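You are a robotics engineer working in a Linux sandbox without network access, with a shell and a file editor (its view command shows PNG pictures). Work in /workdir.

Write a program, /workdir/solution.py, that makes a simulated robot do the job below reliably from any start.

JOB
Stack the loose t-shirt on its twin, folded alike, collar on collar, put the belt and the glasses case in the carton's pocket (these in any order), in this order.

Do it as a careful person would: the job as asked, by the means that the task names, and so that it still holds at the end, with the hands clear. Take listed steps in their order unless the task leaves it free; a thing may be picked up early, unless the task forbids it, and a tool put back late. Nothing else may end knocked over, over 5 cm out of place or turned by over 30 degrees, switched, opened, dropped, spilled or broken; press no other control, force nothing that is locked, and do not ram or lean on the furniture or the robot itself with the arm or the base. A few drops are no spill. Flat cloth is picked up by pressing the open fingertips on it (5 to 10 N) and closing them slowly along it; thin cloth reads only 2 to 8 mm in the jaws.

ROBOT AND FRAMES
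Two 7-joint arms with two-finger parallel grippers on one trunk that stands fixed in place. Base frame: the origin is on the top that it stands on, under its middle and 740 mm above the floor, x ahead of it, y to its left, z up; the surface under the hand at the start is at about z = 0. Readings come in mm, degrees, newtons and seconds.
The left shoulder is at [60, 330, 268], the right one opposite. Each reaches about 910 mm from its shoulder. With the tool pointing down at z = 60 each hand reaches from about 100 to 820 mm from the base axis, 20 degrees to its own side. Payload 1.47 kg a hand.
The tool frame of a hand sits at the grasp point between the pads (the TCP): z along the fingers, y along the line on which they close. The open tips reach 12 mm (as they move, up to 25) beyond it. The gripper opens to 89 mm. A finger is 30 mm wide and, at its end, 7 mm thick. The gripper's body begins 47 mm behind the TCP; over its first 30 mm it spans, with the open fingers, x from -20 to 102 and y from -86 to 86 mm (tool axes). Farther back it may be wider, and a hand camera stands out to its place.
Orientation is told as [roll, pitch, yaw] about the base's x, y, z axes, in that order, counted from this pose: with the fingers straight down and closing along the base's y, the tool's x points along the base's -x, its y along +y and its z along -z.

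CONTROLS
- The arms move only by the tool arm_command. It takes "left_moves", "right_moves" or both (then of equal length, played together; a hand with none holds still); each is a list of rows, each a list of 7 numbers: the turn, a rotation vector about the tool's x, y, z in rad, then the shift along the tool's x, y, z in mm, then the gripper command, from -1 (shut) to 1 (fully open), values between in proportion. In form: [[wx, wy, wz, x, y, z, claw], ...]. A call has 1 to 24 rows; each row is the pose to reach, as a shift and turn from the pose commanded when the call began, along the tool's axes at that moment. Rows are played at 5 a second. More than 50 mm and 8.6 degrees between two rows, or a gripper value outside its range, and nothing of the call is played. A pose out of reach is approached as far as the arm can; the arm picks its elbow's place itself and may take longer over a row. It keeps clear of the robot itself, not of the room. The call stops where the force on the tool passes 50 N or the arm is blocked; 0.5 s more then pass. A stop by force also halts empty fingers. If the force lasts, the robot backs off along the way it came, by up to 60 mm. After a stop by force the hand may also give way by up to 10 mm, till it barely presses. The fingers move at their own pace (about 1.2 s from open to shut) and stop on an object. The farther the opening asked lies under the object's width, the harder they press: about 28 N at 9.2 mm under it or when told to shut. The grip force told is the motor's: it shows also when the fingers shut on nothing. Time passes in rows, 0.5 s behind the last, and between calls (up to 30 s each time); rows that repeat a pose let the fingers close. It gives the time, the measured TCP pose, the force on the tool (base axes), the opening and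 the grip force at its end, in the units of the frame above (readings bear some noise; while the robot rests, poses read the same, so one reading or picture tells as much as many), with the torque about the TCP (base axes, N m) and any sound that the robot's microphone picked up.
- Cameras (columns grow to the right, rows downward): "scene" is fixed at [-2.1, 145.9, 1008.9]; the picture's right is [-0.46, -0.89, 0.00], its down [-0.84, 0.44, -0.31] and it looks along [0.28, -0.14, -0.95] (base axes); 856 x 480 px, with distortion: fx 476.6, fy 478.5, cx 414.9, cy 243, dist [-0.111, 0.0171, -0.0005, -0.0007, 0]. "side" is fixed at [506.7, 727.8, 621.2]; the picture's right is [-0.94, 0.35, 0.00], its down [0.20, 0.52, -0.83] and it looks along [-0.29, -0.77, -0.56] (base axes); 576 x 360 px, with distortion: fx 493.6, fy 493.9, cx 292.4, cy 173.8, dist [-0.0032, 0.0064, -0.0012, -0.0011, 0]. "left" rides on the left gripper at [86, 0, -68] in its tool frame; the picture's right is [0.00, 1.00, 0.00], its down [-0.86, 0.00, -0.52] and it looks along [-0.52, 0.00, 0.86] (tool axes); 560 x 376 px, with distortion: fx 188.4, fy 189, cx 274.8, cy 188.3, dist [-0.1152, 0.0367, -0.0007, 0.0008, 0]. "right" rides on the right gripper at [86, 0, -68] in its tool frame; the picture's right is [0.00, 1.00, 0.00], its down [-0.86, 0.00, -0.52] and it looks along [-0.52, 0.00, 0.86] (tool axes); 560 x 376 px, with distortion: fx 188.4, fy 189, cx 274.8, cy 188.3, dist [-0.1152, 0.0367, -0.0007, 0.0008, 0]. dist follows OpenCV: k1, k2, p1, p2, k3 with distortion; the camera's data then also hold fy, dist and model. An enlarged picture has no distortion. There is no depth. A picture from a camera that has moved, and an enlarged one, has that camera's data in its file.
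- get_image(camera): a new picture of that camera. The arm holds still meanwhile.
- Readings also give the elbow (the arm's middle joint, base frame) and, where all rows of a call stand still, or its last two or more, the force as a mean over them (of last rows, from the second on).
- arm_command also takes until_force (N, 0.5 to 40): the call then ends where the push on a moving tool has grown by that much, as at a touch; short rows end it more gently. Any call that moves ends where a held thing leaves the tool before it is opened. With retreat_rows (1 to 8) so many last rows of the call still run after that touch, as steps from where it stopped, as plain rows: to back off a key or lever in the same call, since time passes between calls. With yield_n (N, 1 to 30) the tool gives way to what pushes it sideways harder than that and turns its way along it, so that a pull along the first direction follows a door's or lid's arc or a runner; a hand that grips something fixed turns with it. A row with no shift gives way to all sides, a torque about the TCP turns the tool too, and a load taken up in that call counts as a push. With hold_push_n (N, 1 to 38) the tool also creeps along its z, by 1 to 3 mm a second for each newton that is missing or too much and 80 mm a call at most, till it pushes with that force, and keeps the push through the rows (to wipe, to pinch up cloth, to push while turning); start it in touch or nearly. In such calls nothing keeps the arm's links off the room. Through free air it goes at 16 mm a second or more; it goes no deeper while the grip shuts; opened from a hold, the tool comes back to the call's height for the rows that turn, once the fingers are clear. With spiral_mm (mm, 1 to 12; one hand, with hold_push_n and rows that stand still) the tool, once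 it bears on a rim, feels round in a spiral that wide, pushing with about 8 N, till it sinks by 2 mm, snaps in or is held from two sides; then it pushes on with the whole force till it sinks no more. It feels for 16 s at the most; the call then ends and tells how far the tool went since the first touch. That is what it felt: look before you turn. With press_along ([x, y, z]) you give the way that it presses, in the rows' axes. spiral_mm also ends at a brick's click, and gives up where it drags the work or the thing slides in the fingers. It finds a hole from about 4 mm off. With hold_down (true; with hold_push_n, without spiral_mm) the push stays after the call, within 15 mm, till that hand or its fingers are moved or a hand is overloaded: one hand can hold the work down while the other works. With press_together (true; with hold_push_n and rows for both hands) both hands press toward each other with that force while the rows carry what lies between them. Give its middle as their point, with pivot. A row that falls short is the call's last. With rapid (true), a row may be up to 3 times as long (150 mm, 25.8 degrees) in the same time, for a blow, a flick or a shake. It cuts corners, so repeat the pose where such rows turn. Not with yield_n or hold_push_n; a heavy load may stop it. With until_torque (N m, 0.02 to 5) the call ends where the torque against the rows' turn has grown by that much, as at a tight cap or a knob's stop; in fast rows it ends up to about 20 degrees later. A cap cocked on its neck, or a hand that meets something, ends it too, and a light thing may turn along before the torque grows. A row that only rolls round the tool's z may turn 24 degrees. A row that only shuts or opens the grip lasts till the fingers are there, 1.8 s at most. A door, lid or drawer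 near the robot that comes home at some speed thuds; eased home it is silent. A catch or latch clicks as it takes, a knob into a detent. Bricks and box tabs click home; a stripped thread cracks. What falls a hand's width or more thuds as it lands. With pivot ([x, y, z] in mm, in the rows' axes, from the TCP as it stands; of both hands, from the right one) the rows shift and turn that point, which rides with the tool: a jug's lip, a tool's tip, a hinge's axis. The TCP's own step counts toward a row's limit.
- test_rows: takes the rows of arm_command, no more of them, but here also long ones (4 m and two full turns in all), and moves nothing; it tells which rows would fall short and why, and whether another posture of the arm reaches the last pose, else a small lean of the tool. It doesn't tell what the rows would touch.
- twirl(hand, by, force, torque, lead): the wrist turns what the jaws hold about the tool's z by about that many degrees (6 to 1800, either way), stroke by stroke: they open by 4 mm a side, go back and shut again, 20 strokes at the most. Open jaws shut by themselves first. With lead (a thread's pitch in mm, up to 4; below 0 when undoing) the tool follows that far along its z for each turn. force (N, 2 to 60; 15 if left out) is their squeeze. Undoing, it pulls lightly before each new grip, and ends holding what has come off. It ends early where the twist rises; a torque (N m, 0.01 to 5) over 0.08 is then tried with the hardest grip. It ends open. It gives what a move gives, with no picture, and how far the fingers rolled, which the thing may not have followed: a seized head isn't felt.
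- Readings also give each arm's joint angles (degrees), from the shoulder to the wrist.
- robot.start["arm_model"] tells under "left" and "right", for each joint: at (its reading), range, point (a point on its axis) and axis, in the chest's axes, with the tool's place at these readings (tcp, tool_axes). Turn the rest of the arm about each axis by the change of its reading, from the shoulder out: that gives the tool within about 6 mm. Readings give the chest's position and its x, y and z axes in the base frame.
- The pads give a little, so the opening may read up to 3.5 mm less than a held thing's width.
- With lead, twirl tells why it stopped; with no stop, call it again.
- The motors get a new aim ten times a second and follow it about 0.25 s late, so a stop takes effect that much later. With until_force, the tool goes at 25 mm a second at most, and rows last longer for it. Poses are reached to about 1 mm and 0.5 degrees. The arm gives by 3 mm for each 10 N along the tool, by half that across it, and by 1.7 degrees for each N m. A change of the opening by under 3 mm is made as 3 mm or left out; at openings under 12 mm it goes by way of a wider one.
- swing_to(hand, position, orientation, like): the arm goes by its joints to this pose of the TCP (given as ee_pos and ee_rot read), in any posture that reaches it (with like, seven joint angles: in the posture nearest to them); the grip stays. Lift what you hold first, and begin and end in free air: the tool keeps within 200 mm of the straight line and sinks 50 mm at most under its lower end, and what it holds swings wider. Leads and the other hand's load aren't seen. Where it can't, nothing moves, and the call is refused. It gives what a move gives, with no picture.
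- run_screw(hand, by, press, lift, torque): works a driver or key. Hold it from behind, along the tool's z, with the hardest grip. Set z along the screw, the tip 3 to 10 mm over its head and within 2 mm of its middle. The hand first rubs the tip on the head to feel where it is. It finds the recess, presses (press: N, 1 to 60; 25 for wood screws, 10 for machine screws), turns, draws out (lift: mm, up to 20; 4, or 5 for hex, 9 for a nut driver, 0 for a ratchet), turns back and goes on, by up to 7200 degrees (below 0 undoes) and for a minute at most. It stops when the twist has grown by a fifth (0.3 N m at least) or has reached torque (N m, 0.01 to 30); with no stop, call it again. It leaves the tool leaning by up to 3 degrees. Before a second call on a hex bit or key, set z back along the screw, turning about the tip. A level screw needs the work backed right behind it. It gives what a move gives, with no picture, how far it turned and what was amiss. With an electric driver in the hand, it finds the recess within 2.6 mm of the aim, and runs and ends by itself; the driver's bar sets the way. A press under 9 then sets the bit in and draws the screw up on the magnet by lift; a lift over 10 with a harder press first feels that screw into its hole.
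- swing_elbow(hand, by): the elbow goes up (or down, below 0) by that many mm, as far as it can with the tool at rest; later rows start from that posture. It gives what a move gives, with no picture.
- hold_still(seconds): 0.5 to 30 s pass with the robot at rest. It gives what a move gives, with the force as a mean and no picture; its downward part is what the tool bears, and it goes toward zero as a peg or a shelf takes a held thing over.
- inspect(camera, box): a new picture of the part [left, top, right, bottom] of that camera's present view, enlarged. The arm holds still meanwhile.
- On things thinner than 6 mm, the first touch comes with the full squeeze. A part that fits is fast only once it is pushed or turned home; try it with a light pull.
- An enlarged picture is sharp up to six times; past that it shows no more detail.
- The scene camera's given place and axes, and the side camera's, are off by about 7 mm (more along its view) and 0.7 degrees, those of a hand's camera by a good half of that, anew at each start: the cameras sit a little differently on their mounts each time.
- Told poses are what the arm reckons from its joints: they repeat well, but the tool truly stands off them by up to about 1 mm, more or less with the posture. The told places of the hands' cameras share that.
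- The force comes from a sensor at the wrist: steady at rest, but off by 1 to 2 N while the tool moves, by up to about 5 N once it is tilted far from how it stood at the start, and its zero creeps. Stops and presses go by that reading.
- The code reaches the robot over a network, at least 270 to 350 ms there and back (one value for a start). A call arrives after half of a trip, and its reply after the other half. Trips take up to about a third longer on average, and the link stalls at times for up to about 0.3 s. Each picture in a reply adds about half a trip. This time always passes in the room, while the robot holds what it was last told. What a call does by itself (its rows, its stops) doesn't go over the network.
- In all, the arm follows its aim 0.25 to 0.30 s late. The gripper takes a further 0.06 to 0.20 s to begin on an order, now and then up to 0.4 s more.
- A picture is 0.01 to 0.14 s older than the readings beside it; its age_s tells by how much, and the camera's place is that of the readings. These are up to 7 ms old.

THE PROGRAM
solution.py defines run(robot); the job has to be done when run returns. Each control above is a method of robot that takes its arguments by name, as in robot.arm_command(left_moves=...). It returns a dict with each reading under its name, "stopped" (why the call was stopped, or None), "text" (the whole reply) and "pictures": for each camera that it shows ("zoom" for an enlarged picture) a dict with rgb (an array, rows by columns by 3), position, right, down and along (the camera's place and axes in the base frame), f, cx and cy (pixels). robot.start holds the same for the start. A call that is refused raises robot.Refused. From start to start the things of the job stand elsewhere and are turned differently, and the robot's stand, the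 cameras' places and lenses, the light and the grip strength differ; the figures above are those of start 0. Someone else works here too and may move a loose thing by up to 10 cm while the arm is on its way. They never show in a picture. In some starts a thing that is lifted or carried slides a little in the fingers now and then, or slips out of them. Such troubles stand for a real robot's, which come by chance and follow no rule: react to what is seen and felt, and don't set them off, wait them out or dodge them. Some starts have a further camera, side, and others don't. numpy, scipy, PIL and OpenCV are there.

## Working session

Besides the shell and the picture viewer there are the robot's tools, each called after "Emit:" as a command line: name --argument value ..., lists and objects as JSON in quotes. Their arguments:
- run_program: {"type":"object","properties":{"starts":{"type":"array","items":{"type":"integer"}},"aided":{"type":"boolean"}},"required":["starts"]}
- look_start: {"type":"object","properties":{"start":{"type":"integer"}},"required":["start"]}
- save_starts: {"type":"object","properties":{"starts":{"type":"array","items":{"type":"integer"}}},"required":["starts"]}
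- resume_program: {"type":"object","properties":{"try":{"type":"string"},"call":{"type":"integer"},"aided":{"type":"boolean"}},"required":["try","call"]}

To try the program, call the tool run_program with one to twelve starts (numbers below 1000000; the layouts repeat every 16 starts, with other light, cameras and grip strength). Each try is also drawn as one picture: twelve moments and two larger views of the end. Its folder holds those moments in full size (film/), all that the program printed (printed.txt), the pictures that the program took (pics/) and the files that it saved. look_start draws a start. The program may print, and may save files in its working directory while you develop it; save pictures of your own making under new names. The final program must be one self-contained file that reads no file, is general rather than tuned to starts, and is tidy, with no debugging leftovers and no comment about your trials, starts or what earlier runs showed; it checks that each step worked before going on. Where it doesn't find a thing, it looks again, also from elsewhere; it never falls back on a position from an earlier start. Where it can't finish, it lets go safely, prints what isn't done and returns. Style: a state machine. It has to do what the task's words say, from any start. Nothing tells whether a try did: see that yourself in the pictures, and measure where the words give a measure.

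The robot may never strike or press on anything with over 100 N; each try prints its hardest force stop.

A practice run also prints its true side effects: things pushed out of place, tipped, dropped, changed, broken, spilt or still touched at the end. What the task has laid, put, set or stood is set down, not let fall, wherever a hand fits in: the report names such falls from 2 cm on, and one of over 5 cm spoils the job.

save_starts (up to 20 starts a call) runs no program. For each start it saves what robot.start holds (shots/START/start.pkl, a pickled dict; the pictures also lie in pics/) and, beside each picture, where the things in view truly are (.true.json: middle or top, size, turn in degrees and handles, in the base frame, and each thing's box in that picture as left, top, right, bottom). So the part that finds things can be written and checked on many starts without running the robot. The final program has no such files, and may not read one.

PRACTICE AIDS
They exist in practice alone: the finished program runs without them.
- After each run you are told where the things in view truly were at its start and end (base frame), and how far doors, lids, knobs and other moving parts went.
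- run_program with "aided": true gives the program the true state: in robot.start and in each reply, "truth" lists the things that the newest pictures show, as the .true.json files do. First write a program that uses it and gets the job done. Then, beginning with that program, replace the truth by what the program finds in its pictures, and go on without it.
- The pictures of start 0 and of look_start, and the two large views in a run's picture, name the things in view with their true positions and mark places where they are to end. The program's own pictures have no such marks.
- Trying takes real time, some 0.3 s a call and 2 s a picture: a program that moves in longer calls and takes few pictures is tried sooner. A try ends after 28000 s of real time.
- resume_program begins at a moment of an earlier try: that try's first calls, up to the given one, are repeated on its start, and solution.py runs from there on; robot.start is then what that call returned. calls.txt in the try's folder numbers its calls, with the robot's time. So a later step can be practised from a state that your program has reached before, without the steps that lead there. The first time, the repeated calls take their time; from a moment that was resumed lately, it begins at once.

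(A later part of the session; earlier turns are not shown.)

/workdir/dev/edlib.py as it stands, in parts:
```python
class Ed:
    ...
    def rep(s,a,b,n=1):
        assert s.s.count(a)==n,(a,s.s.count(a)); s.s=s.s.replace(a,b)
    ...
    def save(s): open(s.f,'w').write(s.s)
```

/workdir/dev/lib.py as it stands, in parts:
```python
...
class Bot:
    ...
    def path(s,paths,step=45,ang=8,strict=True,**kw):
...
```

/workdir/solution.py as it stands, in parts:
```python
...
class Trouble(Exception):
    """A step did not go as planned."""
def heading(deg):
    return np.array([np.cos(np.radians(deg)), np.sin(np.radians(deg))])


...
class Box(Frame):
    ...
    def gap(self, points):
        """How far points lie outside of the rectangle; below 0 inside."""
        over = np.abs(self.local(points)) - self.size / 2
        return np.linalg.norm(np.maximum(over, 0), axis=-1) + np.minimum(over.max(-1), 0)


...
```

View /tmp/b.png

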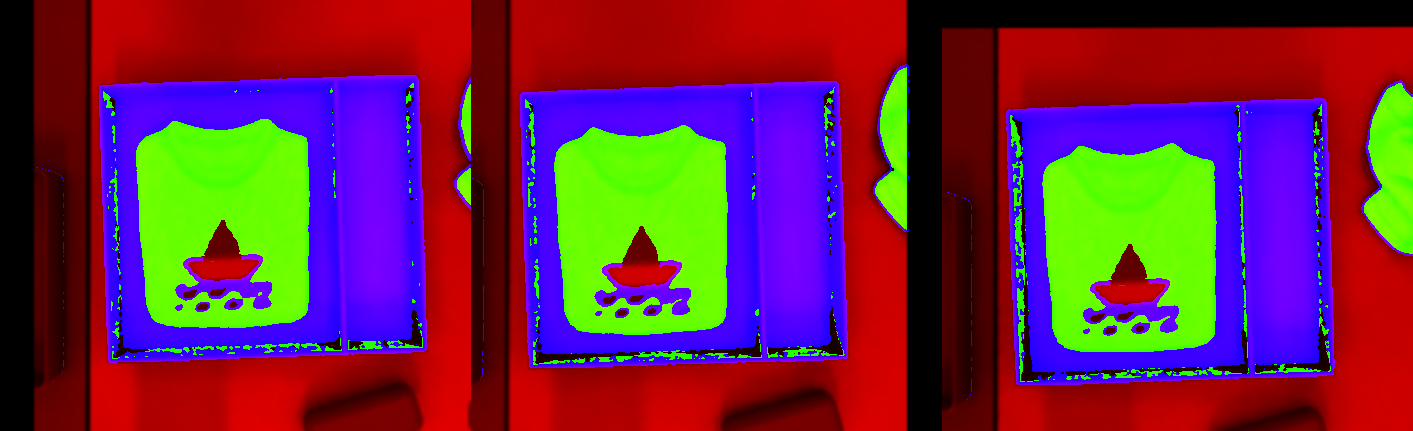

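View /tmp/a.png

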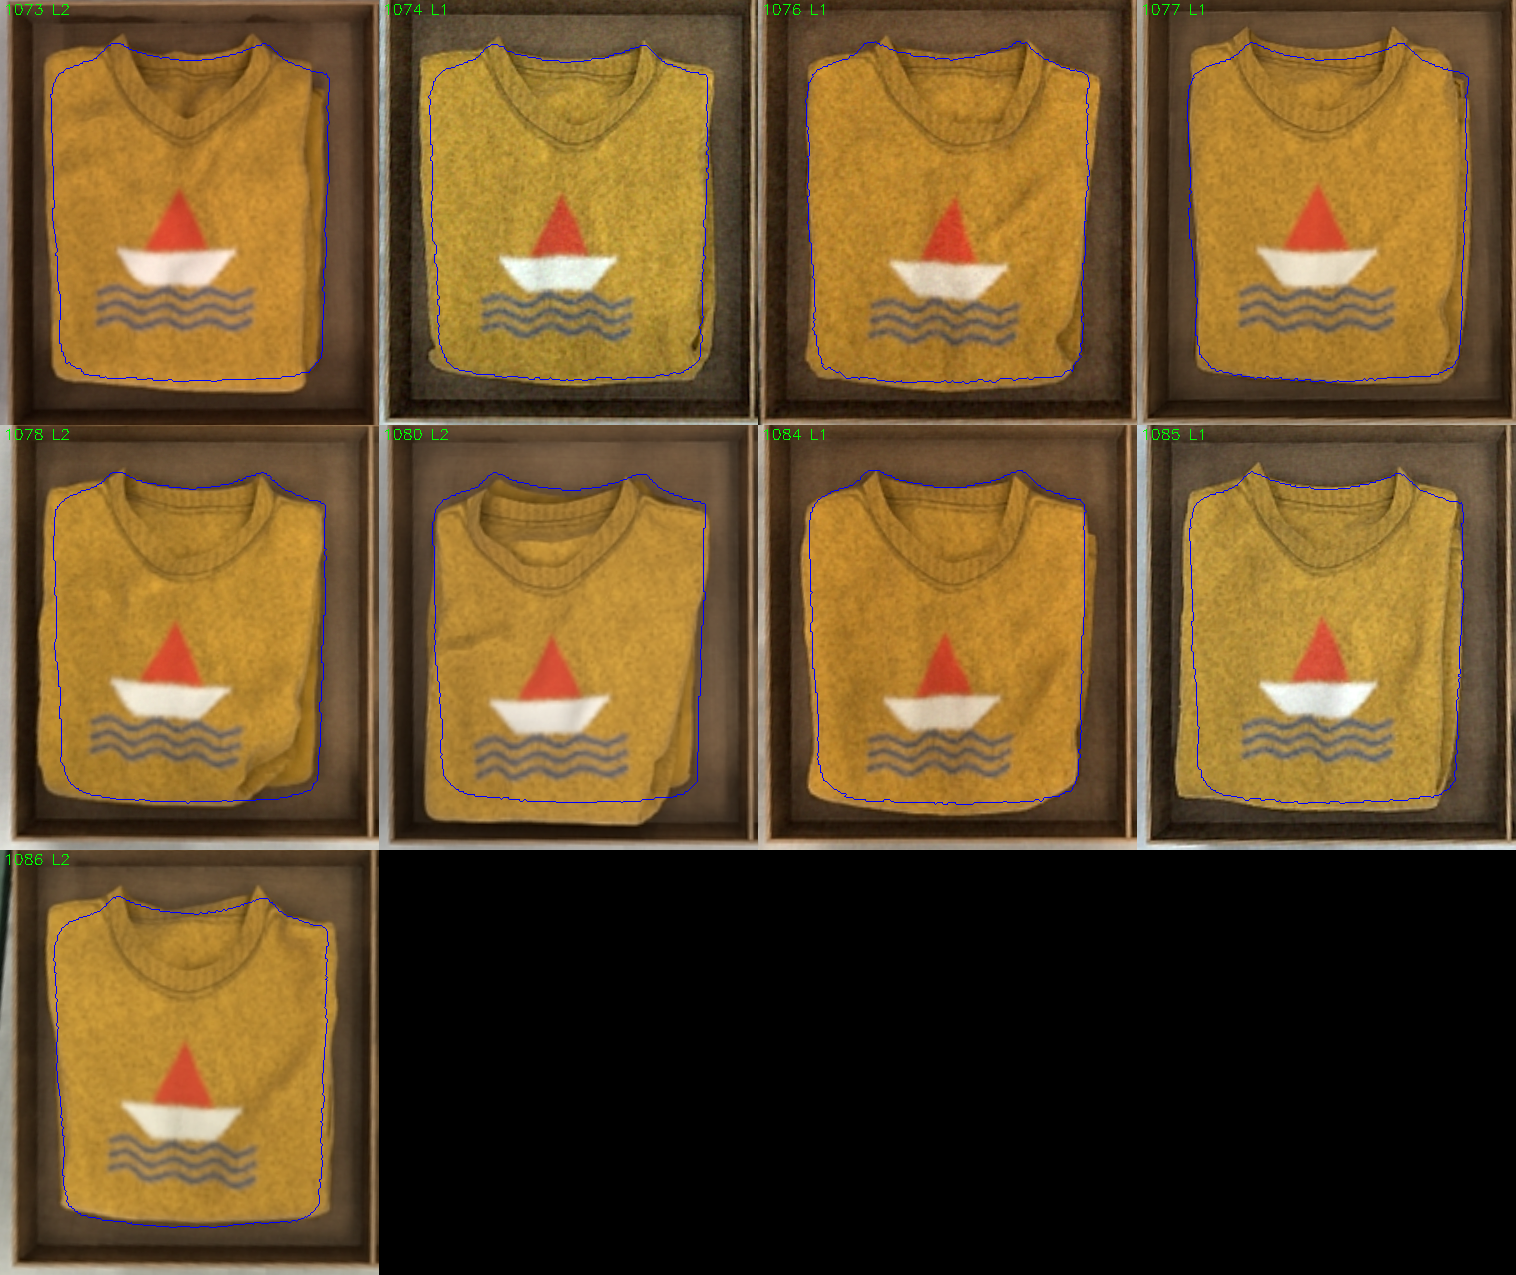

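```bash
cd /workdir && cmp solution.py dev/final_041.py && grep -n "def loose_cloth" -A32 dev/job.py && grep -n "def tip_of" -A25 dev/job.py && cat dev/edlib.py && cat dev/final.py | head -40
```

```text
197:    def loose_cloth(self, plan):
198-        for outline in plan.outlines(plan.shirt, 8000):
199-            if self.carton.gap(outline).max() > 0:
200-                return outline
201-
202-    def survey(self):
203-        self.arms.swing("right", PARK["right"], 180)
204-        self.arms.swing("left", **self.eye.pose(LOOKOUTS[0]))
205-        self.eye.white = table_colour(self.eye.wide()["rgb"])
206-        self.carton = self.search(find_carton, RIM)
207-        return self.calibrate
208-
209-    def calibrate(self):
210-        """Two looks with the hand turned half round show the camera's error, and cancel it."""
211-        self.eye.bias[:] = 0
212-        first, second = self.see_carton(yaw=270), self.see_carton(yaw=90)
213-        error = Frame((0, 0), 90).local(second.origin - first.origin) / 2
214-        scale = (first.size + second.size).sum() / (2 * CARTON.sum())
215-        if norm(error) > 25:
216-            raise Trouble("the carton moved between two looks")
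217-        self.eye.bias[:] = [*error, (scale - 1) * (480 - RIM)]
218-        self.home = self.see_carton().origin
219-        twins = [o for o in self.plan.outlines(self.plan.shirt, 25000) if self.carton.gap(o).max() < 0]
220-        if not twins:
221-            raise Trouble("no folded shirt in the carton")
222-        twin = Box(self.home + (twins[0] - self.home) * (480 - 20) / (480 - RIM))
223-        self.twin_place, self.twin_size = self.carton.local(twin.origin), twin.size
224-        self.sail_area = (self.plan.sail & self.plan.within(twins[0])).sum()
225-        return self.find_room
226-
227-    def find_room(self):
228-        """Finds the shirt and the free lane between the carton and whatever stands to its right."""
229-        heap = self.search(self.loose_cloth, 15, [(450, self.carton.origin[1] - 400), *LOOKOUTS])
276:    def tip_of(self, angle):
277-        """A place just inside the corner of the cloth that reaches farthest that way, with room for the fingers."""
278-        cloth = self.plan.xy[self.plan.within(self.shirt.outline)]
279-        in_lane = (cloth[:, 1] > self.low + 25) & (cloth[:, 0] < self.arms.wall - 50)
280-        cloth = cloth[in_lane & (self.carton.gap(cloth) > 32)]
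281-        corner = cloth[np.argmax(cloth @ heading(angle))]
282-        return cloth[np.linalg.norm(cloth - corner, axis=1) < 30].mean(0)
283-
284-    def spread(self):
285-        """Takes the two ends that lie farthest apart: the cuffs of the heap, or the ends of a trailed shirt."""
286-        angle = max(range(20, 161, 2), key=lambda a: np.ptp(self.shirt.outline @ heading(a)))
287-        self.stretch(self.tip_of(angle - 19), self.tip_of(angle + 199), SHORT_HANG)
288-        self.open_out = self.spread_from_cuff
289-        return self.read_shirt
290-
291-    def spread_from_cuff(self):
292-        """Held by a cuff and the opposite hem corner, the shirt trails its other cuff, nearer to that corner."""
293-        left, right, cuff = self.tip_of(115), self.tip_of(-115), self.tip_of(0)
294-        if not self.shirt.ends_broad():
295-            left, right = (cuff, right) if norm(cuff - left) < norm(cuff - right) else (left, cuff)
296-        self.stretch(left, right, LONG_HANG)
297-        return self.read_shirt
298-
299-    def stretch(self, left, right, way):
300-        """Lifts the shirt by two places, pulls it taut between them and lays it down along way, points of (x, z)."""
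301-        arms = self.arms
class Ed:
    def __init__(s,f): s.f=f; s.s=open(f).read()
    def rep(s,a,b,n=1):
        assert s.s.count(a)==n,(a,s.s.count(a)); s.s=s.s.replace(a,b)
    def between(s,a,b,new):
        i=s.s.index(a); j=s.s.index(b,i); s.s=s.s[:i]+new+s.s[j:]
    def save(s): open(s.f,'w').write(s.s)
import re
src = open('dev/core.py').read() + open('dev/see.py').read() + open('dev/job.py').read()
out, skip = [], 0
for line in src.split('\n'):
    s = line.strip()
    if skip or s.startswith('LOG(') or s == 'AFTER(self)':
        skip += line.count('(') - line.count(')')
        continue
    out.append(line)
doc = '''"""Folds the loose t-shirt, stacks it on its twin, then puts the glasses case and the belt in the carton's pocket.

Everything is found with the hands' cameras. Lengths are in mm and angles in degrees, in the base frame.
"""
'''
text = doc + '\n'.join(out).rstrip() + '\n\n\ndef run(robot):\n    Job(robot).run()\n'
open('solution.py', 'w').write(text)
```

```bash
cd /workdir && sed -n 227,275p dev/job.py && grep -n "loose_cloth\|carton.gap" dev/job.py dev/see.py && sed -n 1,40p dev/job.py
```

```text
    def find_room(self):
        """Finds the shirt and the free lane between the carton and whatever stands to its right."""
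        heap = self.search(self.loose_cloth, 15, [(450, self.carton.origin[1] - 400), *LOOKOUTS])
        self.shirt_at = heap.mean(0)
        high = self.carton.outline[:, 1].min()
        self.eye.go((480, high - 270), lean=25)
        picture = self.eye.wide()
        self.arms.wall = find_wall(self.eye.plan(picture, (730, high - 270), (120, 250), 0))
        plan = self.eye.plan(picture, (420, high - 340), (230, 320), 25)
        others = plan.outlines(plan.coloured & (Box(heap).gap(plan.xy) > 20), 1000, join=5, trim=7)
        low = max([high - 600] + [o[:, 1].max() for o in others if o[:, 1].max() < heap[:, 1].min()])
        self.lane = np.clip(0, low + min(265, (high - low) / 2), high - min(265, (high - low) / 2))
        self.low, self.side = max(low, self.lane - 265), 1 if self.lane < -50 else -1
        self.line = min(high - 125, -55) if self.side > 0 else max(low + 150, min(15, high - 270))
        LOG("room", self.arms.wall, low, high, self.lane, self.side, self.line, "bias", self.eye.bias, self.twin_place, self.twin_size)
        return self.read_shirt

    def read_shirt(self):
        """Looks how the shirt lies."""
        for _ in range(2):
            self.eye.go((min(self.shirt_at[0], 480), self.shirt_at[1]))
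            self.plan = self.eye.close(self.shirt_at, (290, 320), 4)
            outline = self.loose_cloth(self.plan)
            if outline is not None and self.plan.whole(outline):
                break
            outline = self.search(self.loose_cloth, 4)
            self.shirt_at = outline.mean(0)
        shirt = Shirt(self.plan, outline, self.shirt_angle)
        self.unchanged = self.unchanged + 1 if self.shirt is not None and shirt.lies_like(self.shirt) else 0
        self.shirt, self.shirt_at = shirt, Box(outline).origin
        LOG("shirt", "x", shirt.origin, shirt.angle, "L", shirt.length, "W", shirt.width, "A", shirt.area, shirt.print_up, shirt.shows_hem(),
            [[int(shirt.edge(b, s)) for s in (1, -1)] for b in (20, shirt.length / 2, shirt.length - 50)])
        for h in HANDS:
            self.arms.straighten(h)
        return self.next_for_shirt()

    def next_for_shirt(self):
        """The step that suits the shirt best; one that changes nothing, time after time, gives way to the next best."""
        steps, folded = [], self.shirt.sides_folded()
        if folded is not None:
            self.open_out = self.draw_out
            steps.append((self.fold_first_side, self.fold_second_side, self.fetch_carton)[folded])
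        if self.shirt.shows_hem() and self.open_out != self.lay_again:
            steps.append(self.flatten)
        steps += [self.open_out, self.spread if self.open_out == self.draw_out else self.draw_out]
        return steps[self.unchanged // 3 % len(steps)]

    # Laying the shirt out

dev/job.py:197:    def loose_cloth(self, plan):
dev/job.py:199:            if self.carton.gap(outline).max() > 0:
dev/job.py:219:        twins = [o for o in self.plan.outlines(self.plan.shirt, 25000) if self.carton.gap(o).max() < 0]
dev/job.py:229:        heap = self.search(self.loose_cloth, 15, [(450, self.carton.origin[1] - 400), *LOOKOUTS])
dev/job.py:249:            outline = self.loose_cloth(self.plan)
dev/job.py:252:            outline = self.search(self.loose_cloth, 4)
dev/job.py:280:        cloth = cloth[in_lane & (self.carton.gap(cloth) > 32)]
dev/job.py:402:            point -= side * body.left * np.clip(FINGER_ROOM - self.carton.gap(point), 0, 15)
dev/job.py:620:                   self.carton.gap(fingers).min() + 10, 25)


CARTON = np.array([281.0, 324.0])
RIM = 45.0
POCKET_INSET = 43.0
HALF_BODY = 159.0
POSTS = [(np.array([0.0, 0.0]), 45), (np.array([60.0, 330.0]), 55)]
PARK = {"left": (380, 440, 300), "right": (380, -470, 300)}
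LOOKOUTS = [(500, 330), (450, -100), (450, 620), (330, 100)]
CREASE_AT_SLEEVE, CREASE_AT_HEM = 93, 82
SHAPES = [((285, 345), (122e3, 150e3)), ((210, 266), (92e3, 120e3)), ((130, 215), (60e3, 88e3))]
SHORT_HANG = [(560, 340), (635, 320), (635, 265), (505, 145), (395, 55), (305, 13)]
LONG_HANG = [(560, 405), (635, 390), (505, 245), (395, 122), (292, 13)]
SHOULDERS_APART = 132
PRINT_TO_COLLAR = 126
PILE_TOLERANCE = 25
FINGER_ROOM = 36
MOST_STEPS, MOST_MISHAPS = 180, 10


class Case:
    """Too wide for the fingers to follow into the pocket: held high near one end, it lands on the other end."""
    name, find = "glasses case", staticmethod(find_case)
    length, width, height = 125, 50, 36
    grip, off_middle, dip, release = 16.5, 35, 12, 38
    slot, pocket_yaw = 58, 180

    @staticmethod
    def holds(seen):
        return [(seen.angle + turn, end * tilt) for turn in (0, 180) for end in (1, -1) for tilt in (12, 20, 28)]


class Belt:
    """Held across its middle, with the fingers in line with the pocket."""
    name, find = "belt", staticmethod(find_belt)
    length, width, height = 55, 55, 25
    grip, off_middle, dip, release = 5, 0, 0, 8
    slot, pocket_yaw = -70, 90

    @staticmethod
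```

```bash
cd /workdir && python3 - <<'E'
import sys; sys.path.insert(0,'dev')
from edlib import Ed
e=Ed('dev/job.py')
e.rep("FINGER_ROOM = 36\n","FINGER_ROOM = 36\nRIM_SLACK = 20\n")
e.rep("if self.carton.gap(outline).max() > 0:","if self.carton.gap(outline).max() > RIM_SLACK:")
e.rep("if self.carton.gap(o).max() < 0]","if self.carton.gap(o).max() <= RIM_SLACK]")
e.rep("""        corner = cloth[np.argmax(cloth @ heading(angle))]
""","""        if not len(cloth):
            raise Trouble("no part of the shirt lies where the fingers have room")
        corner = cloth[np.argmax(cloth @ heading(angle))]
""")
e.save()
E
python3 dev/final.py && python3 -c "import solution" && awk 'length>120' solution.py; diff dev/final_041.py solution.py; grep -n "def run" -A34 dev/job.py | head -60
```

```text
464a465
> RIM_SLACK = 20
645c646
<             if self.carton.gap(outline).max() > 0:
---
>             if self.carton.gap(outline).max() > RIM_SLACK:
665c666
<         twins = [o for o in self.plan.outlines(self.plan.shirt, 25000) if self.carton.gap(o).max() < 0]
---
>         twins = [o for o in self.plan.outlines(self.plan.shirt, 25000) if self.carton.gap(o).max() <= RIM_SLACK]
723a725,726
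>         if not len(cloth):
>             raise Trouble("no part of the shirt lies where the fingers have room")
768:    def run(self):
769-        state = self.survey
770-        for _ in range(MOST_STEPS):
771-            if state is None or self.visits["recover"] > MOST_MISHAPS:
772-                break
773-            LOG("==", state.__name__)
774-            self.visits[state.__name__] += 1
775-            try:
776-                state = state()
777-            except self.mishaps as mishap:
778-                print("%s: %s" % (state.__name__, mishap))
779-                LOG("TROUBLE", repr(mishap))
780-                state = self.recover
781-        LOG("== finish")
782-        self.finish()
```

Emit:
run_program --starts '[1072,1071,1075,1079,1081,1082,1083,1087,1088,1089,1090]'

```text
start 1072: the program ran to its end; ended at 361 s after 159 calls; force stops 0; side effects: none; picture: runs/042_start1072/film.png
truly, at the start (base frame, mm): yellow t-shirt middle [536.0, -81.0, 30.0], its own corners (two of the hem, then the upper outer ends) [[505.0, -103.0, 7.0], [533.0, -100.0, 1.0], [609.0, -153.0, 1.0], [488.0, 11.0, 1.0]], the middle of its top edge [573.0, -47.0, 1.0], 21% lying open; belt middle [129.0, 42.0, 13.0], turned -114.0 degrees; carton's pocket top [446.0, 108.0, 4.0], turned -88.0 degrees; glasses case middle [225.0, 121.0, 18.0], turned 17.0 degrees; folded yellow t-shirt middle [437.0, 269.0, 14.0], turned -88.0 degrees; returns carton middle [441.0, 227.0, 23.0], turned -88.0 degrees; scrap tray middle [378.0, 517.0, 20.0], turned -90.0 degrees; blue roller middle [398.0, 654.0, 40.0], turned -90.0 degrees
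truly, at the end (base frame, mm): yellow t-shirt middle [422.0, 277.0, 36.0], its own corners (two of the hem, then the upper outer ends) [[514.0, 292.0, 35.0], [507.0, 232.0, 32.0], [470.0, 219.0, 35.0], [477.0, 325.0, 34.0]], the middle of its top edge [535.0, 279.0, 26.0], 27% lying open; belt middle [375.0, 98.0, 17.0], turned -172.0 degrees; carton's pocket top [446.0, 108.0, 4.0], turned -88.0 degrees; glasses case middle [505.0, 107.0, 22.0], turned 92.0 degrees; little bottle middle [324.0, -497.0, 39.0], turned -45.0 degrees; little bottle middle [456.0, -501.0, 39.0], turned -120.0 degrees; soap middle [390.0, -525.0, 28.0], turned -82.0 degrees; nail brush middle [324.0, -565.0, 35.0], turned -96.0 degrees; little bottle middle [456.0, -565.0, 39.0], turned -95.0 degrees; scrap tray middle [378.0, 517.0, 20.0], turned -90.0 degrees; soap middle [390.0, -605.0, 28.0], turned -96.0 degrees; little bottle middle [456.0, -629.0, 39.0], turned -70.0 degrees; gift box middle [338.0, -565.0, 17.0], turned 0.0 degrees; blue roller middle [398.0, 654.0, 40.0], turned -90.0 degrees; folded yellow t-shirt middle [438.0, 269.0, 14.0], turned -88.0 degrees; returns carton middle [441.0, 227.0, 23.0], turned -88.0 degrees

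start 1071: the program ran to its end; ended at 373 s after 159 calls; force stops 0; side effects: none; picture: runs/042_start1071/film.png
truly, at the start (base frame, mm): yellow t-shirt middle [487.0, -119.0, 30.0], its own corners (two of the hem, then the upper outer ends) [[456.0, -142.0, 8.0], [484.0, -138.0, 1.0], [561.0, -191.0, 1.0], [439.0, -27.0, 1.0]], the middle of its top edge [523.0, -85.0, 1.0], 21% lying open; belt middle [221.0, 90.0, 13.0], turned 105.0 degrees; carton's pocket top [431.0, 114.0, 4.0], turned -93.0 degrees; glasses case middle [89.0, 192.0, 18.0], turned 180.0 degrees; folded yellow t-shirt middle [437.0, 276.0, 14.0], turned -94.0 degrees; returns carton middle [437.0, 233.0, 23.0], turned -93.0 degrees; scrap tray middle [378.0, 517.0, 20.0], turned -90.0 degrees
truly, at the end (base frame, mm): yellow t-shirt middle [429.0, 280.0, 38.0], its own corners (two of the hem, then the upper outer ends) [[525.0, 288.0, 38.0], [502.0, 234.0, 31.0], [466.0, 232.0, 35.0], [452.0, 308.0, 34.0]], the middle of its top edge [545.0, 269.0, 26.0], 27% lying open; belt middle [363.0, 119.0, 17.0], turned 72.0 degrees; carton's pocket top [431.0, 114.0, 4.0], turned -93.0 degrees; glasses case middle [491.0, 112.0, 22.0], turned -93.0 degrees; little bottle middle [324.0, -497.0, 39.0], turned -45.0 degrees; little bottle middle [456.0, -501.0, 39.0], turned -120.0 degrees; soap middle [390.0, -525.0, 28.0], turned -82.0 degrees; nail brush middle [324.0, -565.0, 35.0], turned -96.0 degrees; little bottle middle [456.0, -565.0, 39.0], turned -95.0 degrees; scrap tray middle [378.0, 517.0, 20.0], turned -90.0 degrees; soap middle [390.0, -605.0, 28.0], turned -96.0 degrees; little bottle middle [456.0, -629.0, 39.0], turned -70.0 degrees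; gift box middle [338.0, -565.0, 17.0], turned 0.0 degrees; blue roller middle [398.0, 654.0, 40.0], turned -90.0 degrees; folded yellow t-shirt middle [438.0, 275.0, 14.0], turned -93.0 degrees; returns carton middle [437.0, 233.0, 23.0], turned -93.0 degrees

start 1075: the program ran to its end; ended at 393 s after 166 calls; force stops 0; side effects: none; picture: runs/042_start1075/film.png
truly, at the start (base frame, mm): yellow t-shirt middle [456.0, -105.0, 30.0], its own corners (two of the hem, then the upper outer ends) [[419.0, -113.0, 7.0], [446.0, -121.0, 1.0], [495.0, -200.0, 1.0], [448.0, -1.0, 1.0]], the middle of its top edge [503.0, -88.0, 1.0], 21% lying open; belt middle [217.0, 68.0, 13.0], turned 11.0 degrees; carton's pocket top [457.0, 115.0, 4.0], turned -91.0 degrees; glasses case middle [80.0, 150.0, 18.0], turned -31.0 degrees; returns carton middle [460.0, 234.0, 23.0], turned -91.0 degrees; folded yellow t-shirt middle [458.0, 277.0, 14.0], turned -92.0 degrees; scrap tray middle [328.0, 517.0, 20.0], turned -90.0 degrees
truly, at the end (base frame, mm): yellow t-shirt middle [458.0, 278.0, 38.0], its own corners (two of the hem, then the upper outer ends) [[551.0, 291.0, 38.0], [550.0, 262.0, 38.0], [486.0, 284.0, 36.0], [507.0, 323.0, 33.0]], the middle of its top edge [565.0, 278.0, 30.0], 26% lying open; belt middle [385.0, 116.0, 17.0], turned -20.0 degrees; carton's pocket top [457.0, 115.0, 4.0], turned -91.0 degrees; glasses case middle [514.0, 111.0, 22.0], turned -91.0 degrees; little bottle middle [406.0, -501.0, 39.0], turned -120.0 degrees; soap middle [340.0, -525.0, 28.0], turned -82.0 degrees; little bottle middle [406.0, -565.0, 39.0], turned -95.0 degrees; little bottle middle [274.0, -497.0, 39.0], turned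 -45.0 degrees; nail brush middle [274.0, -565.0, 35.0], turned -96.0 degrees; scrap tray middle [328.0, 517.0, 20.0], turned -90.0 degrees; soap middle [340.0, -605.0, 28.0], turned -96.0 degrees; little bottle middle [406.0, -629.0, 39.0], turned -70.0 degrees; blue roller middle [348.0, 654.0, 40.0], turned -90.0 degrees; gift box middle [288.0, -565.0, 17.0], turned 0.0 degrees; folded yellow t-shirt middle [460.0, 277.0, 14.0], turned -92.0 degrees; returns carton middle [460.0, 234.0, 23.0], turned -91.0 degrees

start 1079: the program ran to its end; ended at 368 s after 160 calls; force stops 0; side effects: none; picture: runs/042_start1079/film.png
truly, at the start (base frame, mm): yellow t-shirt middle [506.0, -123.0, 30.0], its own corners (two of the hem, then the upper outer ends) [[470.0, -133.0, 8.0], [496.0, -139.0, 1.0], [550.0, -216.0, 1.0], [494.0, -19.0, 1.0]], the middle of its top edge [552.0, -104.0, 1.0], 22% lying open; belt middle [176.0, 89.0, 13.0], turned 110.0 degrees; carton's pocket top [507.0, 114.0, 4.0], turned -86.0 degrees; glasses case middle [225.0, 294.0, 18.0], turned 164.0 degrees; folded yellow t-shirt middle [494.0, 275.0, 14.0], turned -87.0 degrees; returns carton middle [500.0, 233.0, 23.0], turned -86.0 degrees; scrap tray middle [378.0, 517.0, 20.0], turned -90.0 degrees
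truly, at the end (base frame, mm): yellow t-shirt middle [482.0, 272.0, 37.0], its own corners (two of the hem, then the upper outer ends) [[569.0, 275.0, 34.0], [573.0, 238.0, 29.0], [517.0, 246.0, 40.0], [531.0, 327.0, 35.0]], the middle of its top edge [593.0, 280.0, 26.0], 26% lying open; belt middle [435.0, 110.0, 17.0], turned 84.0 degrees; carton's pocket top [507.0, 114.0, 4.0], turned -86.0 degrees; glasses case middle [562.0, 119.0, 22.0], turned 93.0 degrees; little bottle middle [324.0, -497.0, 39.0], turned -45.0 degrees; little bottle middle [456.0, -501.0, 39.0], turned -120.0 degrees; soap middle [390.0, -525.0, 28.0], turned -82.0 degrees; nail brush middle [324.0, -565.0, 35.0], turned -96.0 degrees; little bottle middle [456.0, -565.0, 39.0], turned -95.0 degrees; scrap tray middle [378.0, 517.0, 20.0], turned -90.0 degrees; soap middle [390.0, -605.0, 28.0], turned -96.0 degrees; little bottle middle [456.0, -629.0, 39.0], turned -70.0 degrees; gift box middle [338.0, -565.0, 17.0], turned 0.0 degrees; blue roller middle [398.0, 654.0, 40.0], turned -90.0 degrees; folded yellow t-shirt middle [495.0, 275.0, 14.0], turned -87.0 degrees; blue roller middle [398.0, 706.0, 40.0], turned -90.0 degrees

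start 1081: the program ran to its end; ended at 356 s after 159 calls; force stops 0; side effects: none; picture: runs/042_start1081/film.png
truly, at the start (base frame, mm): yellow t-shirt middle [456.0, -116.0, 30.0], its own corners (two of the hem, then the upper outer ends) [[428.0, -141.0, 7.0], [455.0, -135.0, 1.0], [536.0, -180.0, 1.0], [399.0, -29.0, 1.0]], the middle of its top edge [489.0, -79.0, 1.0], 21% lying open; belt middle [193.0, 66.0, 13.0], turned -146.0 degrees; carton's pocket top [433.0, 116.0, 4.0], turned -90.0 degrees; glasses case middle [60.0, 162.0, 18.0], turned -151.0 degrees; folded yellow t-shirt middle [431.0, 277.0, 14.0], turned -91.0 degrees; returns carton middle [433.0, 235.0, 23.0], turned -90.0 degrees; scrap tray middle [378.0, 517.0, 20.0], turned -90.0 degrees
truly, at the end (base frame, mm): yellow t-shirt middle [420.0, 279.0, 37.0], its own corners (two of the hem, then the upper outer ends) [[518.0, 296.0, 34.0], [514.0, 248.0, 36.0], [434.0, 218.0, 35.0], [454.0, 321.0, 37.0]], the middle of its top edge [529.0, 279.0, 28.0], 26% lying open; belt middle [358.0, 117.0, 17.0], turned -173.0 degrees; carton's pocket top [433.0, 116.0, 4.0], turned -90.0 degrees; glasses case middle [485.0, 112.0, 22.0], turned -91.0 degrees; little bottle middle [324.0, -497.0, 39.0], turned -45.0 degrees; little bottle middle [456.0, -501.0, 39.0], turned -120.0 degrees; soap middle [390.0, -525.0, 28.0], turned -82.0 degrees; nail brush middle [324.0, -565.0, 35.0], turned -96.0 degrees; little bottle middle [456.0, -565.0, 39.0], turned -95.0 degrees; scrap tray middle [378.0, 517.0, 20.0], turned -90.0 degrees; soap middle [390.0, -605.0, 28.0], turned -96.0 degrees; little bottle middle [456.0, -629.0, 39.0], turned -70.0 degrees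; gift box middle [338.0, -565.0, 17.0], turned 0.0 degrees; folded yellow t-shirt middle [432.0, 277.0, 14.0], turned -91.0 degrees; blue roller middle [398.0, 654.0, 40.0], turned -90.0 degrees; returns carton middle [433.0, 235.0, 23.0], turned -90.0 degrees

start 1082: the program ran to its end; ended at 359 s after 159 calls; force stops 0; side effects: none; picture: runs/042_start1082/film.png
truly, at the start (base frame, mm): yellow t-shirt middle [489.0, -102.0, 30.0], its own corners (two of the hem, then the upper outer ends) [[460.0, -126.0, 8.0], [487.0, -121.0, 1.0], [567.0, -170.0, 1.0], [436.0, -13.0, 1.0]], the middle of its top edge [524.0, -66.0, 1.0], 21% lying open; belt middle [158.0, 17.0, 13.0], turned 46.0 degrees; carton's pocket top [412.0, 118.0, 4.0], turned -89.0 degrees; glasses case middle [89.0, 174.0, 18.0], turned 16.0 degrees; returns carton middle [410.0, 237.0, 23.0], turned -89.0 degrees; folded yellow t-shirt middle [407.0, 280.0, 14.0], turned -90.0 degrees; little bottle middle [456.0, -501.0, 39.0], turned -120.0 degrees
truly, at the end (base frame, mm): yellow t-shirt middle [400.0, 284.0, 37.0], its own corners (two of the hem, then the upper outer ends) [[496.0, 307.0, 39.0], [485.0, 264.0, 35.0], [459.0, 241.0, 35.0], [439.0, 356.0, 36.0]], the middle of its top edge [510.0, 282.0, 29.0], 26% lying open; belt middle [338.0, 118.0, 17.0], turned 15.0 degrees; carton's pocket top [412.0, 118.0, 4.0], turned -89.0 degrees; glasses case middle [464.0, 119.0, 22.0], turned 90.0 degrees; little bottle middle [324.0, -497.0, 39.0], turned -45.0 degrees; little bottle middle [456.0, -501.0, 39.0], turned -120.0 degrees; soap middle [390.0, -525.0, 28.0], turned -82.0 degrees; nail brush middle [324.0, -565.0, 35.0], turned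 -96.0 degrees; little bottle middle [456.0, -565.0, 39.0], turned -95.0 degrees; scrap tray middle [378.0, 517.0, 20.0], turned -90.0 degrees; soap middle [390.0, -605.0, 28.0], turned -96.0 degrees; little bottle middle [456.0, -629.0, 39.0], turned -70.0 degrees; gift box middle [338.0, -565.0, 17.0], turned 0.0 degrees; folded yellow t-shirt middle [408.0, 280.0, 14.0], turned -89.0 degrees; blue roller middle [398.0, 654.0, 40.0], turned -90.0 degrees; returns carton middle [410.0, 237.0, 23.0], turned -89.0 degrees

start 1083: the program ran to its end; ended at 431 s after 181 calls; force stops 0; side effects: none; picture: runs/042_start1083/film.png
truly, at the start (base frame, mm): yellow t-shirt middle [429.0, 187.0, 30.0], its own corners (two of the hem, then the upper outer ends) [[392.0, 180.0, 7.0], [418.0, 171.0, 1.0], [465.0, 91.0, 1.0], [425.0, 291.0, 1.0]], the middle of its top edge [477.0, 202.0, 1.0], 21% lying open; belt middle [178.0, 378.0, 13.0], turned -170.0 degrees; carton's pocket top [421.0, 417.0, 4.0], turned -89.0 degrees; glasses case middle [78.0, 536.0, 18.0], turned -162.0 degrees; little bottle middle [324.0, -197.0, 39.0], turned -45.0 degrees; little bottle middle [456.0, -201.0, 39.0], turned -120.0 degrees; soap middle [390.0, -225.0, 28.0], turned -82.0 degrees; scrap tray middle [378.0, 817.0, 20.0], turned -90.0 degrees; nail brush middle [324.0, -265.0, 35.0], turned -96.0 degrees; little bottle middle [456.0, -265.0, 39.0], turned -95.0 degrees
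truly, at the end (base frame, mm): yellow t-shirt middle [406.0, 578.0, 38.0], its own corners (two of the hem, then the upper outer ends) [[506.0, 591.0, 40.0], [488.0, 568.0, 44.0], [456.0, 541.0, 34.0], [420.0, 650.0, 41.0]], the middle of its top edge [516.0, 583.0, 30.0], 26% lying open; belt middle [352.0, 412.0, 17.0], turned 71.0 degrees; carton's pocket top [424.0, 416.0, 4.0], turned -89.0 degrees; glasses case middle [480.0, 418.0, 22.0], turned 91.0 degrees; little bottle middle [456.0, -329.0, 39.0], turned -70.0 degrees; returns carton middle [421.0, 535.0, 23.0], turned -89.0 degrees; pink towel middle [338.0, -546.0, 4.0], its own corners [[188.0, -402.0, 3.0], [196.0, -680.0, 7.0], [487.0, -693.0, 3.0], [487.0, -397.0, 3.0]], 97% lying open; soap middle [390.0, -305.0, 28.0], turned -96.0 degrees; folded yellow t-shirt middle [418.0, 579.0, 14.0], turned -89.0 degrees; nail brush middle [324.0, -265.0, 35.0], turned -96.0 degrees; little bottle middle [456.0, -265.0, 39.0], turned -95.0 degrees; soap middle [390.0, -225.0, 28.0], turned -82.0 degrees; gift box middle [338.0, -265.0, 17.0], turned 0.0 degrees; little bottle middle [324.0, -197.0, 39.0], turned -45.0 degrees; little bottle middle [456.0, -201.0, 39.0], turned -120.0 degrees

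start 1087: the program ran to its end; ended at 372 s after 159 calls; force stops 0; side effects: none; picture: runs/042_start1087/film.png
truly, at the start (base frame, mm): yellow t-shirt middle [487.0, -119.0, 30.0], its own corners (two of the hem, then the upper outer ends) [[456.0, -142.0, 8.0], [484.0, -138.0, 1.0], [561.0, -191.0, 1.0], [439.0, -27.0, 1.0]], the middle of its top edge [523.0, -85.0, 1.0], 21% lying open; belt middle [221.0, 90.0, 13.0], turned 105.0 degrees; carton's pocket top [431.0, 114.0, 4.0], turned -93.0 degrees; glasses case middle [89.0, 192.0, 18.0], turned 180.0 degrees; folded yellow t-shirt middle [437.0, 276.0, 14.0], turned -94.0 degrees; returns carton middle [437.0, 233.0, 23.0], turned -93.0 degrees; scrap tray middle [378.0, 517.0, 20.0], turned -90.0 degrees; blue roller middle [398.0, 654.0, 40.0], turned -90.0 degrees
truly, at the end (base frame, mm): yellow t-shirt middle [434.0, 283.0, 36.0], its own corners (two of the hem, then the upper outer ends) [[521.0, 289.0, 35.0], [510.0, 258.0, 33.0], [489.0, 230.0, 35.0], [468.0, 346.0, 35.0]], the middle of its top edge [545.0, 269.0, 26.0], 27% lying open; belt middle [356.0, 119.0, 17.0], turned 72.0 degrees; carton's pocket top [431.0, 114.0, 4.0], turned -93.0 degrees; glasses case middle [482.0, 112.0, 22.0], turned -93.0 degrees; little bottle middle [324.0, -497.0, 39.0], turned -45.0 degrees; little bottle middle [456.0, -501.0, 39.0], turned -120.0 degrees; soap middle [390.0, -525.0, 28.0], turned -82.0 degrees; nail brush middle [324.0, -565.0, 35.0], turned -96.0 degrees; little bottle middle [456.0, -565.0, 39.0], turned -95.0 degrees; scrap tray middle [378.0, 517.0, 20.0], turned -90.0 degrees; soap middle [390.0, -605.0, 28.0], turned -96.0 degrees; little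 bottle middle [456.0, -629.0, 39.0], turned -70.0 degrees; gift box middle [338.0, -565.0, 17.0], turned 0.0 degrees; folded yellow t-shirt middle [438.0, 275.0, 14.0], turned -94.0 degrees; blue roller middle [398.0, 654.0, 40.0], turned -90.0 degrees; returns carton middle [437.0, 233.0, 23.0], turned -93.0 degrees

start 1088: the program ran to its end; ended at 415 s after 174 calls; force stops 0; side effects: none; picture: runs/042_start1088/film.png
truly, at the start (base frame, mm): yellow t-shirt middle [536.0, -81.0, 30.0], its own corners (two of the hem, then the upper outer ends) [[505.0, -103.0, 7.0], [533.0, -100.0, 1.0], [609.0, -153.0, 1.0], [488.0, 11.0, 1.0]], the middle of its top edge [573.0, -47.0, 1.0], 21% lying open; belt middle [129.0, 42.0, 13.0], turned -114.0 degrees; carton's pocket top [446.0, 108.0, 4.0], turned -88.0 degrees; glasses case middle [225.0, 121.0, 18.0], turned 17.0 degrees; folded yellow t-shirt middle [437.0, 269.0, 14.0], turned -88.0 degrees; returns carton middle [441.0, 227.0, 23.0], turned -88.0 degrees; scrap tray middle [378.0, 517.0, 20.0], turned -90.0 degrees
truly, at the end (base frame, mm): yellow t-shirt middle [429.0, 274.0, 38.0], its own corners (two of the hem, then the upper outer ends) [[519.0, 287.0, 38.0], [518.0, 266.0, 35.0], [437.0, 226.0, 41.0], [463.0, 335.0, 35.0]], the middle of its top edge [537.0, 273.0, 26.0], 25% lying open; belt middle [372.0, 105.0, 17.0], turned -171.0 degrees; carton's pocket top [446.0, 108.0, 4.0], turned -88.0 degrees; glasses case middle [500.0, 111.0, 22.0], turned 91.0 degrees; little bottle middle [324.0, -497.0, 39.0], turned -45.0 degrees; little bottle middle [456.0, -501.0, 39.0], turned -120.0 degrees; soap middle [390.0, -525.0, 28.0], turned -82.0 degrees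; nail brush middle [324.0, -565.0, 35.0], turned -96.0 degrees; little bottle middle [456.0, -565.0, 39.0], turned -95.0 degrees; scrap tray middle [378.0, 517.0, 20.0], turned -90.0 degrees; soap middle [390.0, -605.0, 28.0], turned -96.0 degrees; little bottle middle [456.0, -629.0, 39.0], turned -70.0 degrees; gift box middle [338.0, -565.0, 17.0], turned 0.0 degrees; blue roller middle [398.0, 654.0, 40.0], turned -90.0 degrees; folded yellow t-shirt middle [438.0, 269.0, 14.0], turned -88.0 degrees; returns carton middle [441.0, 227.0, 23.0], turned -88.0 degrees

start 1089: the program ran to its end; ended at 429 s after 181 calls; force stops 0; side effects: none; picture: runs/042_start1089/film.png
truly, at the start (base frame, mm): yellow t-shirt middle [431.0, 84.0, 30.0], its own corners (two of the hem, then the upper outer ends) [[404.0, 58.0, 8.0], [431.0, 65.0, 1.0], [514.0, 22.0, 1.0], [372.0, 169.0, 1.0]], the middle of its top edge [463.0, 123.0, 1.0], 22% lying open; belt middle [192.0, 356.0, 13.0], turned -164.0 degrees; carton's pocket top [463.0, 307.0, 4.0], turned -92.0 degrees; glasses case middle [210.0, 522.0, 18.0], turned 22.0 degrees; little bottle middle [324.0, -297.0, 39.0], turned -45.0 degrees; little bottle middle [456.0, -301.0, 39.0], turned -120.0 degrees; thumb nut middle [311.0, 985.0, 70.0], turned -90.0 degrees; scrap tray middle [378.0, 717.0, 20.0], turned -90.0 degrees; guide bar middle [311.0, 985.0, 54.0], turned -90.0 degrees; soap middle [390.0, -325.0, 28.0], turned -82.0 degrees
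truly, at the end (base frame, mm): yellow t-shirt middle [461.0, 475.0, 37.0], its own corners (two of the hem, then the upper outer ends) [[553.0, 474.0, 33.0], [548.0, 469.0, 41.0], [463.0, 491.0, 48.0], [501.0, 527.0, 33.0]], the middle of its top edge [564.0, 474.0, 28.0], 26% lying open; belt middle [393.0, 319.0, 17.0], turned 77.0 degrees; carton's pocket top [466.0, 309.0, 4.0], turned -91.0 degrees; glasses case middle [518.0, 309.0, 22.0], turned -92.0 degrees; little bottle middle [456.0, -429.0, 39.0], turned -70.0 degrees; soap middle [390.0, -405.0, 28.0], turned -96.0 degrees; nail brush middle [324.0, -365.0, 35.0], turned -96.0 degrees; little bottle middle [456.0, -365.0, 39.0], turned -95.0 degrees; folded yellow t-shirt middle [469.0, 471.0, 14.0], turned -92.0 degrees; returns carton middle [469.0, 428.0, 23.0], turned -91.0 degrees; soap middle [390.0, -325.0, 28.0], turned -82.0 degrees; little bottle middle [324.0, -297.0, 39.0], turned -45.0 degrees; little bottle middle [456.0, -301.0, 39.0], turned -120.0 degrees; gift box middle [338.0, -365.0, 17.0], turned 0.0 degrees; pink towel middle [338.0, -646.0, 4.0], its own corners [[188.0, -502.0, 3.0], [196.0, -780.0, 7.0], [487.0, -793.0, 3.0], [487.0, -497.0, 3.0]], 97% lying open; scrap tray middle [378.0, 717.0, 20.0], turned -90.0 degrees

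start 1090: the program ran to its end; ended at 361 s after 160 calls; force stops 0; side effects: none; picture: runs/042_start1090/film.png
truly, at the start (base frame, mm): yellow t-shirt middle [463.0, -113.0, 30.0], its own corners (two of the hem, then the upper outer ends) [[428.0, -128.0, 7.0], [455.0, -131.0, 1.0], [516.0, -202.0, 1.0], [440.0, -12.0, 1.0]], the middle of its top edge [507.0, -90.0, 1.0], 21% lying open; belt middle [243.0, 125.0, 13.0], turned -174.0 degrees; carton's pocket top [433.0, 116.0, 4.0], turned -90.0 degrees; glasses case middle [176.0, 239.0, 18.0], turned 157.0 degrees; folded yellow t-shirt middle [431.0, 277.0, 14.0], turned -91.0 degrees; returns carton middle [433.0, 235.0, 23.0], turned -90.0 degrees; scrap tray middle [378.0, 517.0, 20.0], turned -90.0 degrees
truly, at the end (base frame, mm): yellow t-shirt middle [417.0, 279.0, 38.0], its own corners (two of the hem, then the upper outer ends) [[511.0, 284.0, 40.0], [511.0, 249.0, 29.0], [461.0, 227.0, 35.0], [437.0, 335.0, 34.0]], the middle of its top edge [528.0, 277.0, 31.0], 26% lying open; belt middle [356.0, 118.0, 17.0], turned 97.0 degrees; carton's pocket top [433.0, 116.0, 4.0], turned -90.0 degrees; glasses case middle [482.0, 116.0, 22.0], turned -90.0 degrees; little bottle middle [324.0, -497.0, 39.0], turned -45.0 degrees; little bottle middle [456.0, -501.0, 39.0], turned -120.0 degrees; soap middle [390.0, -525.0, 28.0], turned -82.0 degrees; nail brush middle [324.0, -565.0, 35.0], turned -96.0 degrees; little bottle middle [456.0, -565.0, 39.0], turned -95.0 degrees; scrap tray middle [378.0, 517.0, 20.0], turned -90.0 degrees; soap middle [390.0, -605.0, 28.0], turned -96.0 degrees; little bottle middle [456.0, -629.0, 39.0], turned -70.0 degrees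; gift box middle [338.0, -565.0, 17.0], turned 0.0 degrees; folded yellow t-shirt middle [431.0, 278.0, 14.0], turned -91.0 degrees; blue roller middle [398.0, 654.0, 40.0], turned -90.0 degrees; returns carton middle [433.0, 235.0, 23.0], turned -90.0 degrees
```

```bash
cd /workdir && cp solution.py dev/final_042.py && for d in runs/042_*; do echo "$d: $(cat $d/printed.txt | tr '\n' '|')"; done; python3 dev/fpile.py 042
```

```text
runs/042_start1071: 
runs/042_start1072: 
runs/042_start1075: 
runs/042_start1079: 
runs/042_start1081: 
runs/042_start1082: 
runs/042_start1083: 
runs/042_start1087: 
runs/042_start1088: 
runs/042_start1089: 
runs/042_start1090: 
042_start1071 twin [218. 180.] front,left,back,right [11  4  9 -3] larger [20.  1.] tips [118.  -1.] sail [-3. 10.] landings 1
042_start1072 twin [220. 182.] front,left,back,right [ 5 12  5  2] larger [ 9. 14.] tips [113.   4.] sail [-10.  17.] landings 1
042_start1075 twin [221. 185.] front,left,back,right [ 9  5 -3  1] larger [6. 6.] tips [117.   2.] sail [-12.   2.] landings 2
042_start1079 twin [218. 181.] front,left,back,right [-1 -1  8  1] larger [7. 0.] tips [108.  -0.] sail [-21.   0.] landings 1
042_start1081 twin [222. 185.] front,left,back,right [-2  3  3 -1] larger [1. 2.] tips [108.   3.] sail [-23.   3.] landings 1
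042_start1082 twin [220. 183.] front,left,back,right [ 3 -1  1  3] larger [4. 2.] tips [112.  -3.] sail [-16.   1.] landings 1
042_start1083 twin [220. 182.] front,left,back,right [-1 -4  4 16] larger [ 3. 12.] tips [109.   4.] sail [-20.   3.] landings 1
042_start1087 twin [222. 185.] front,left,back,right [11 11  3  6] larger [14. 16.] tips [120.  -3.] sail [-6.  3.] landings 1
042_start1088 twin [220. 182.] front,left,back,right [ 2  3  5 -3] larger [7. 0.] tips [111.   3.] sail [-14.   6.] landings 1
042_start1089 twin [221. 183.] front,left,back,right [ 0 -1 -3 -2] larger [-3. -3.] tips [111.   2.] sail [-13.   3.] landings 1
042_start1090 twin [224. 186.] front,left,back,right [ 1  3 12  1] larger [13.  4.] tips [110.   0.] sail [-23.   5.] landings 1
[  3.6   2.9   3.8   2.  112.4   1.  -14.6   4.9] [4.5 4.7 4.4 5.  3.9 2.5 6.3 4.5]
```

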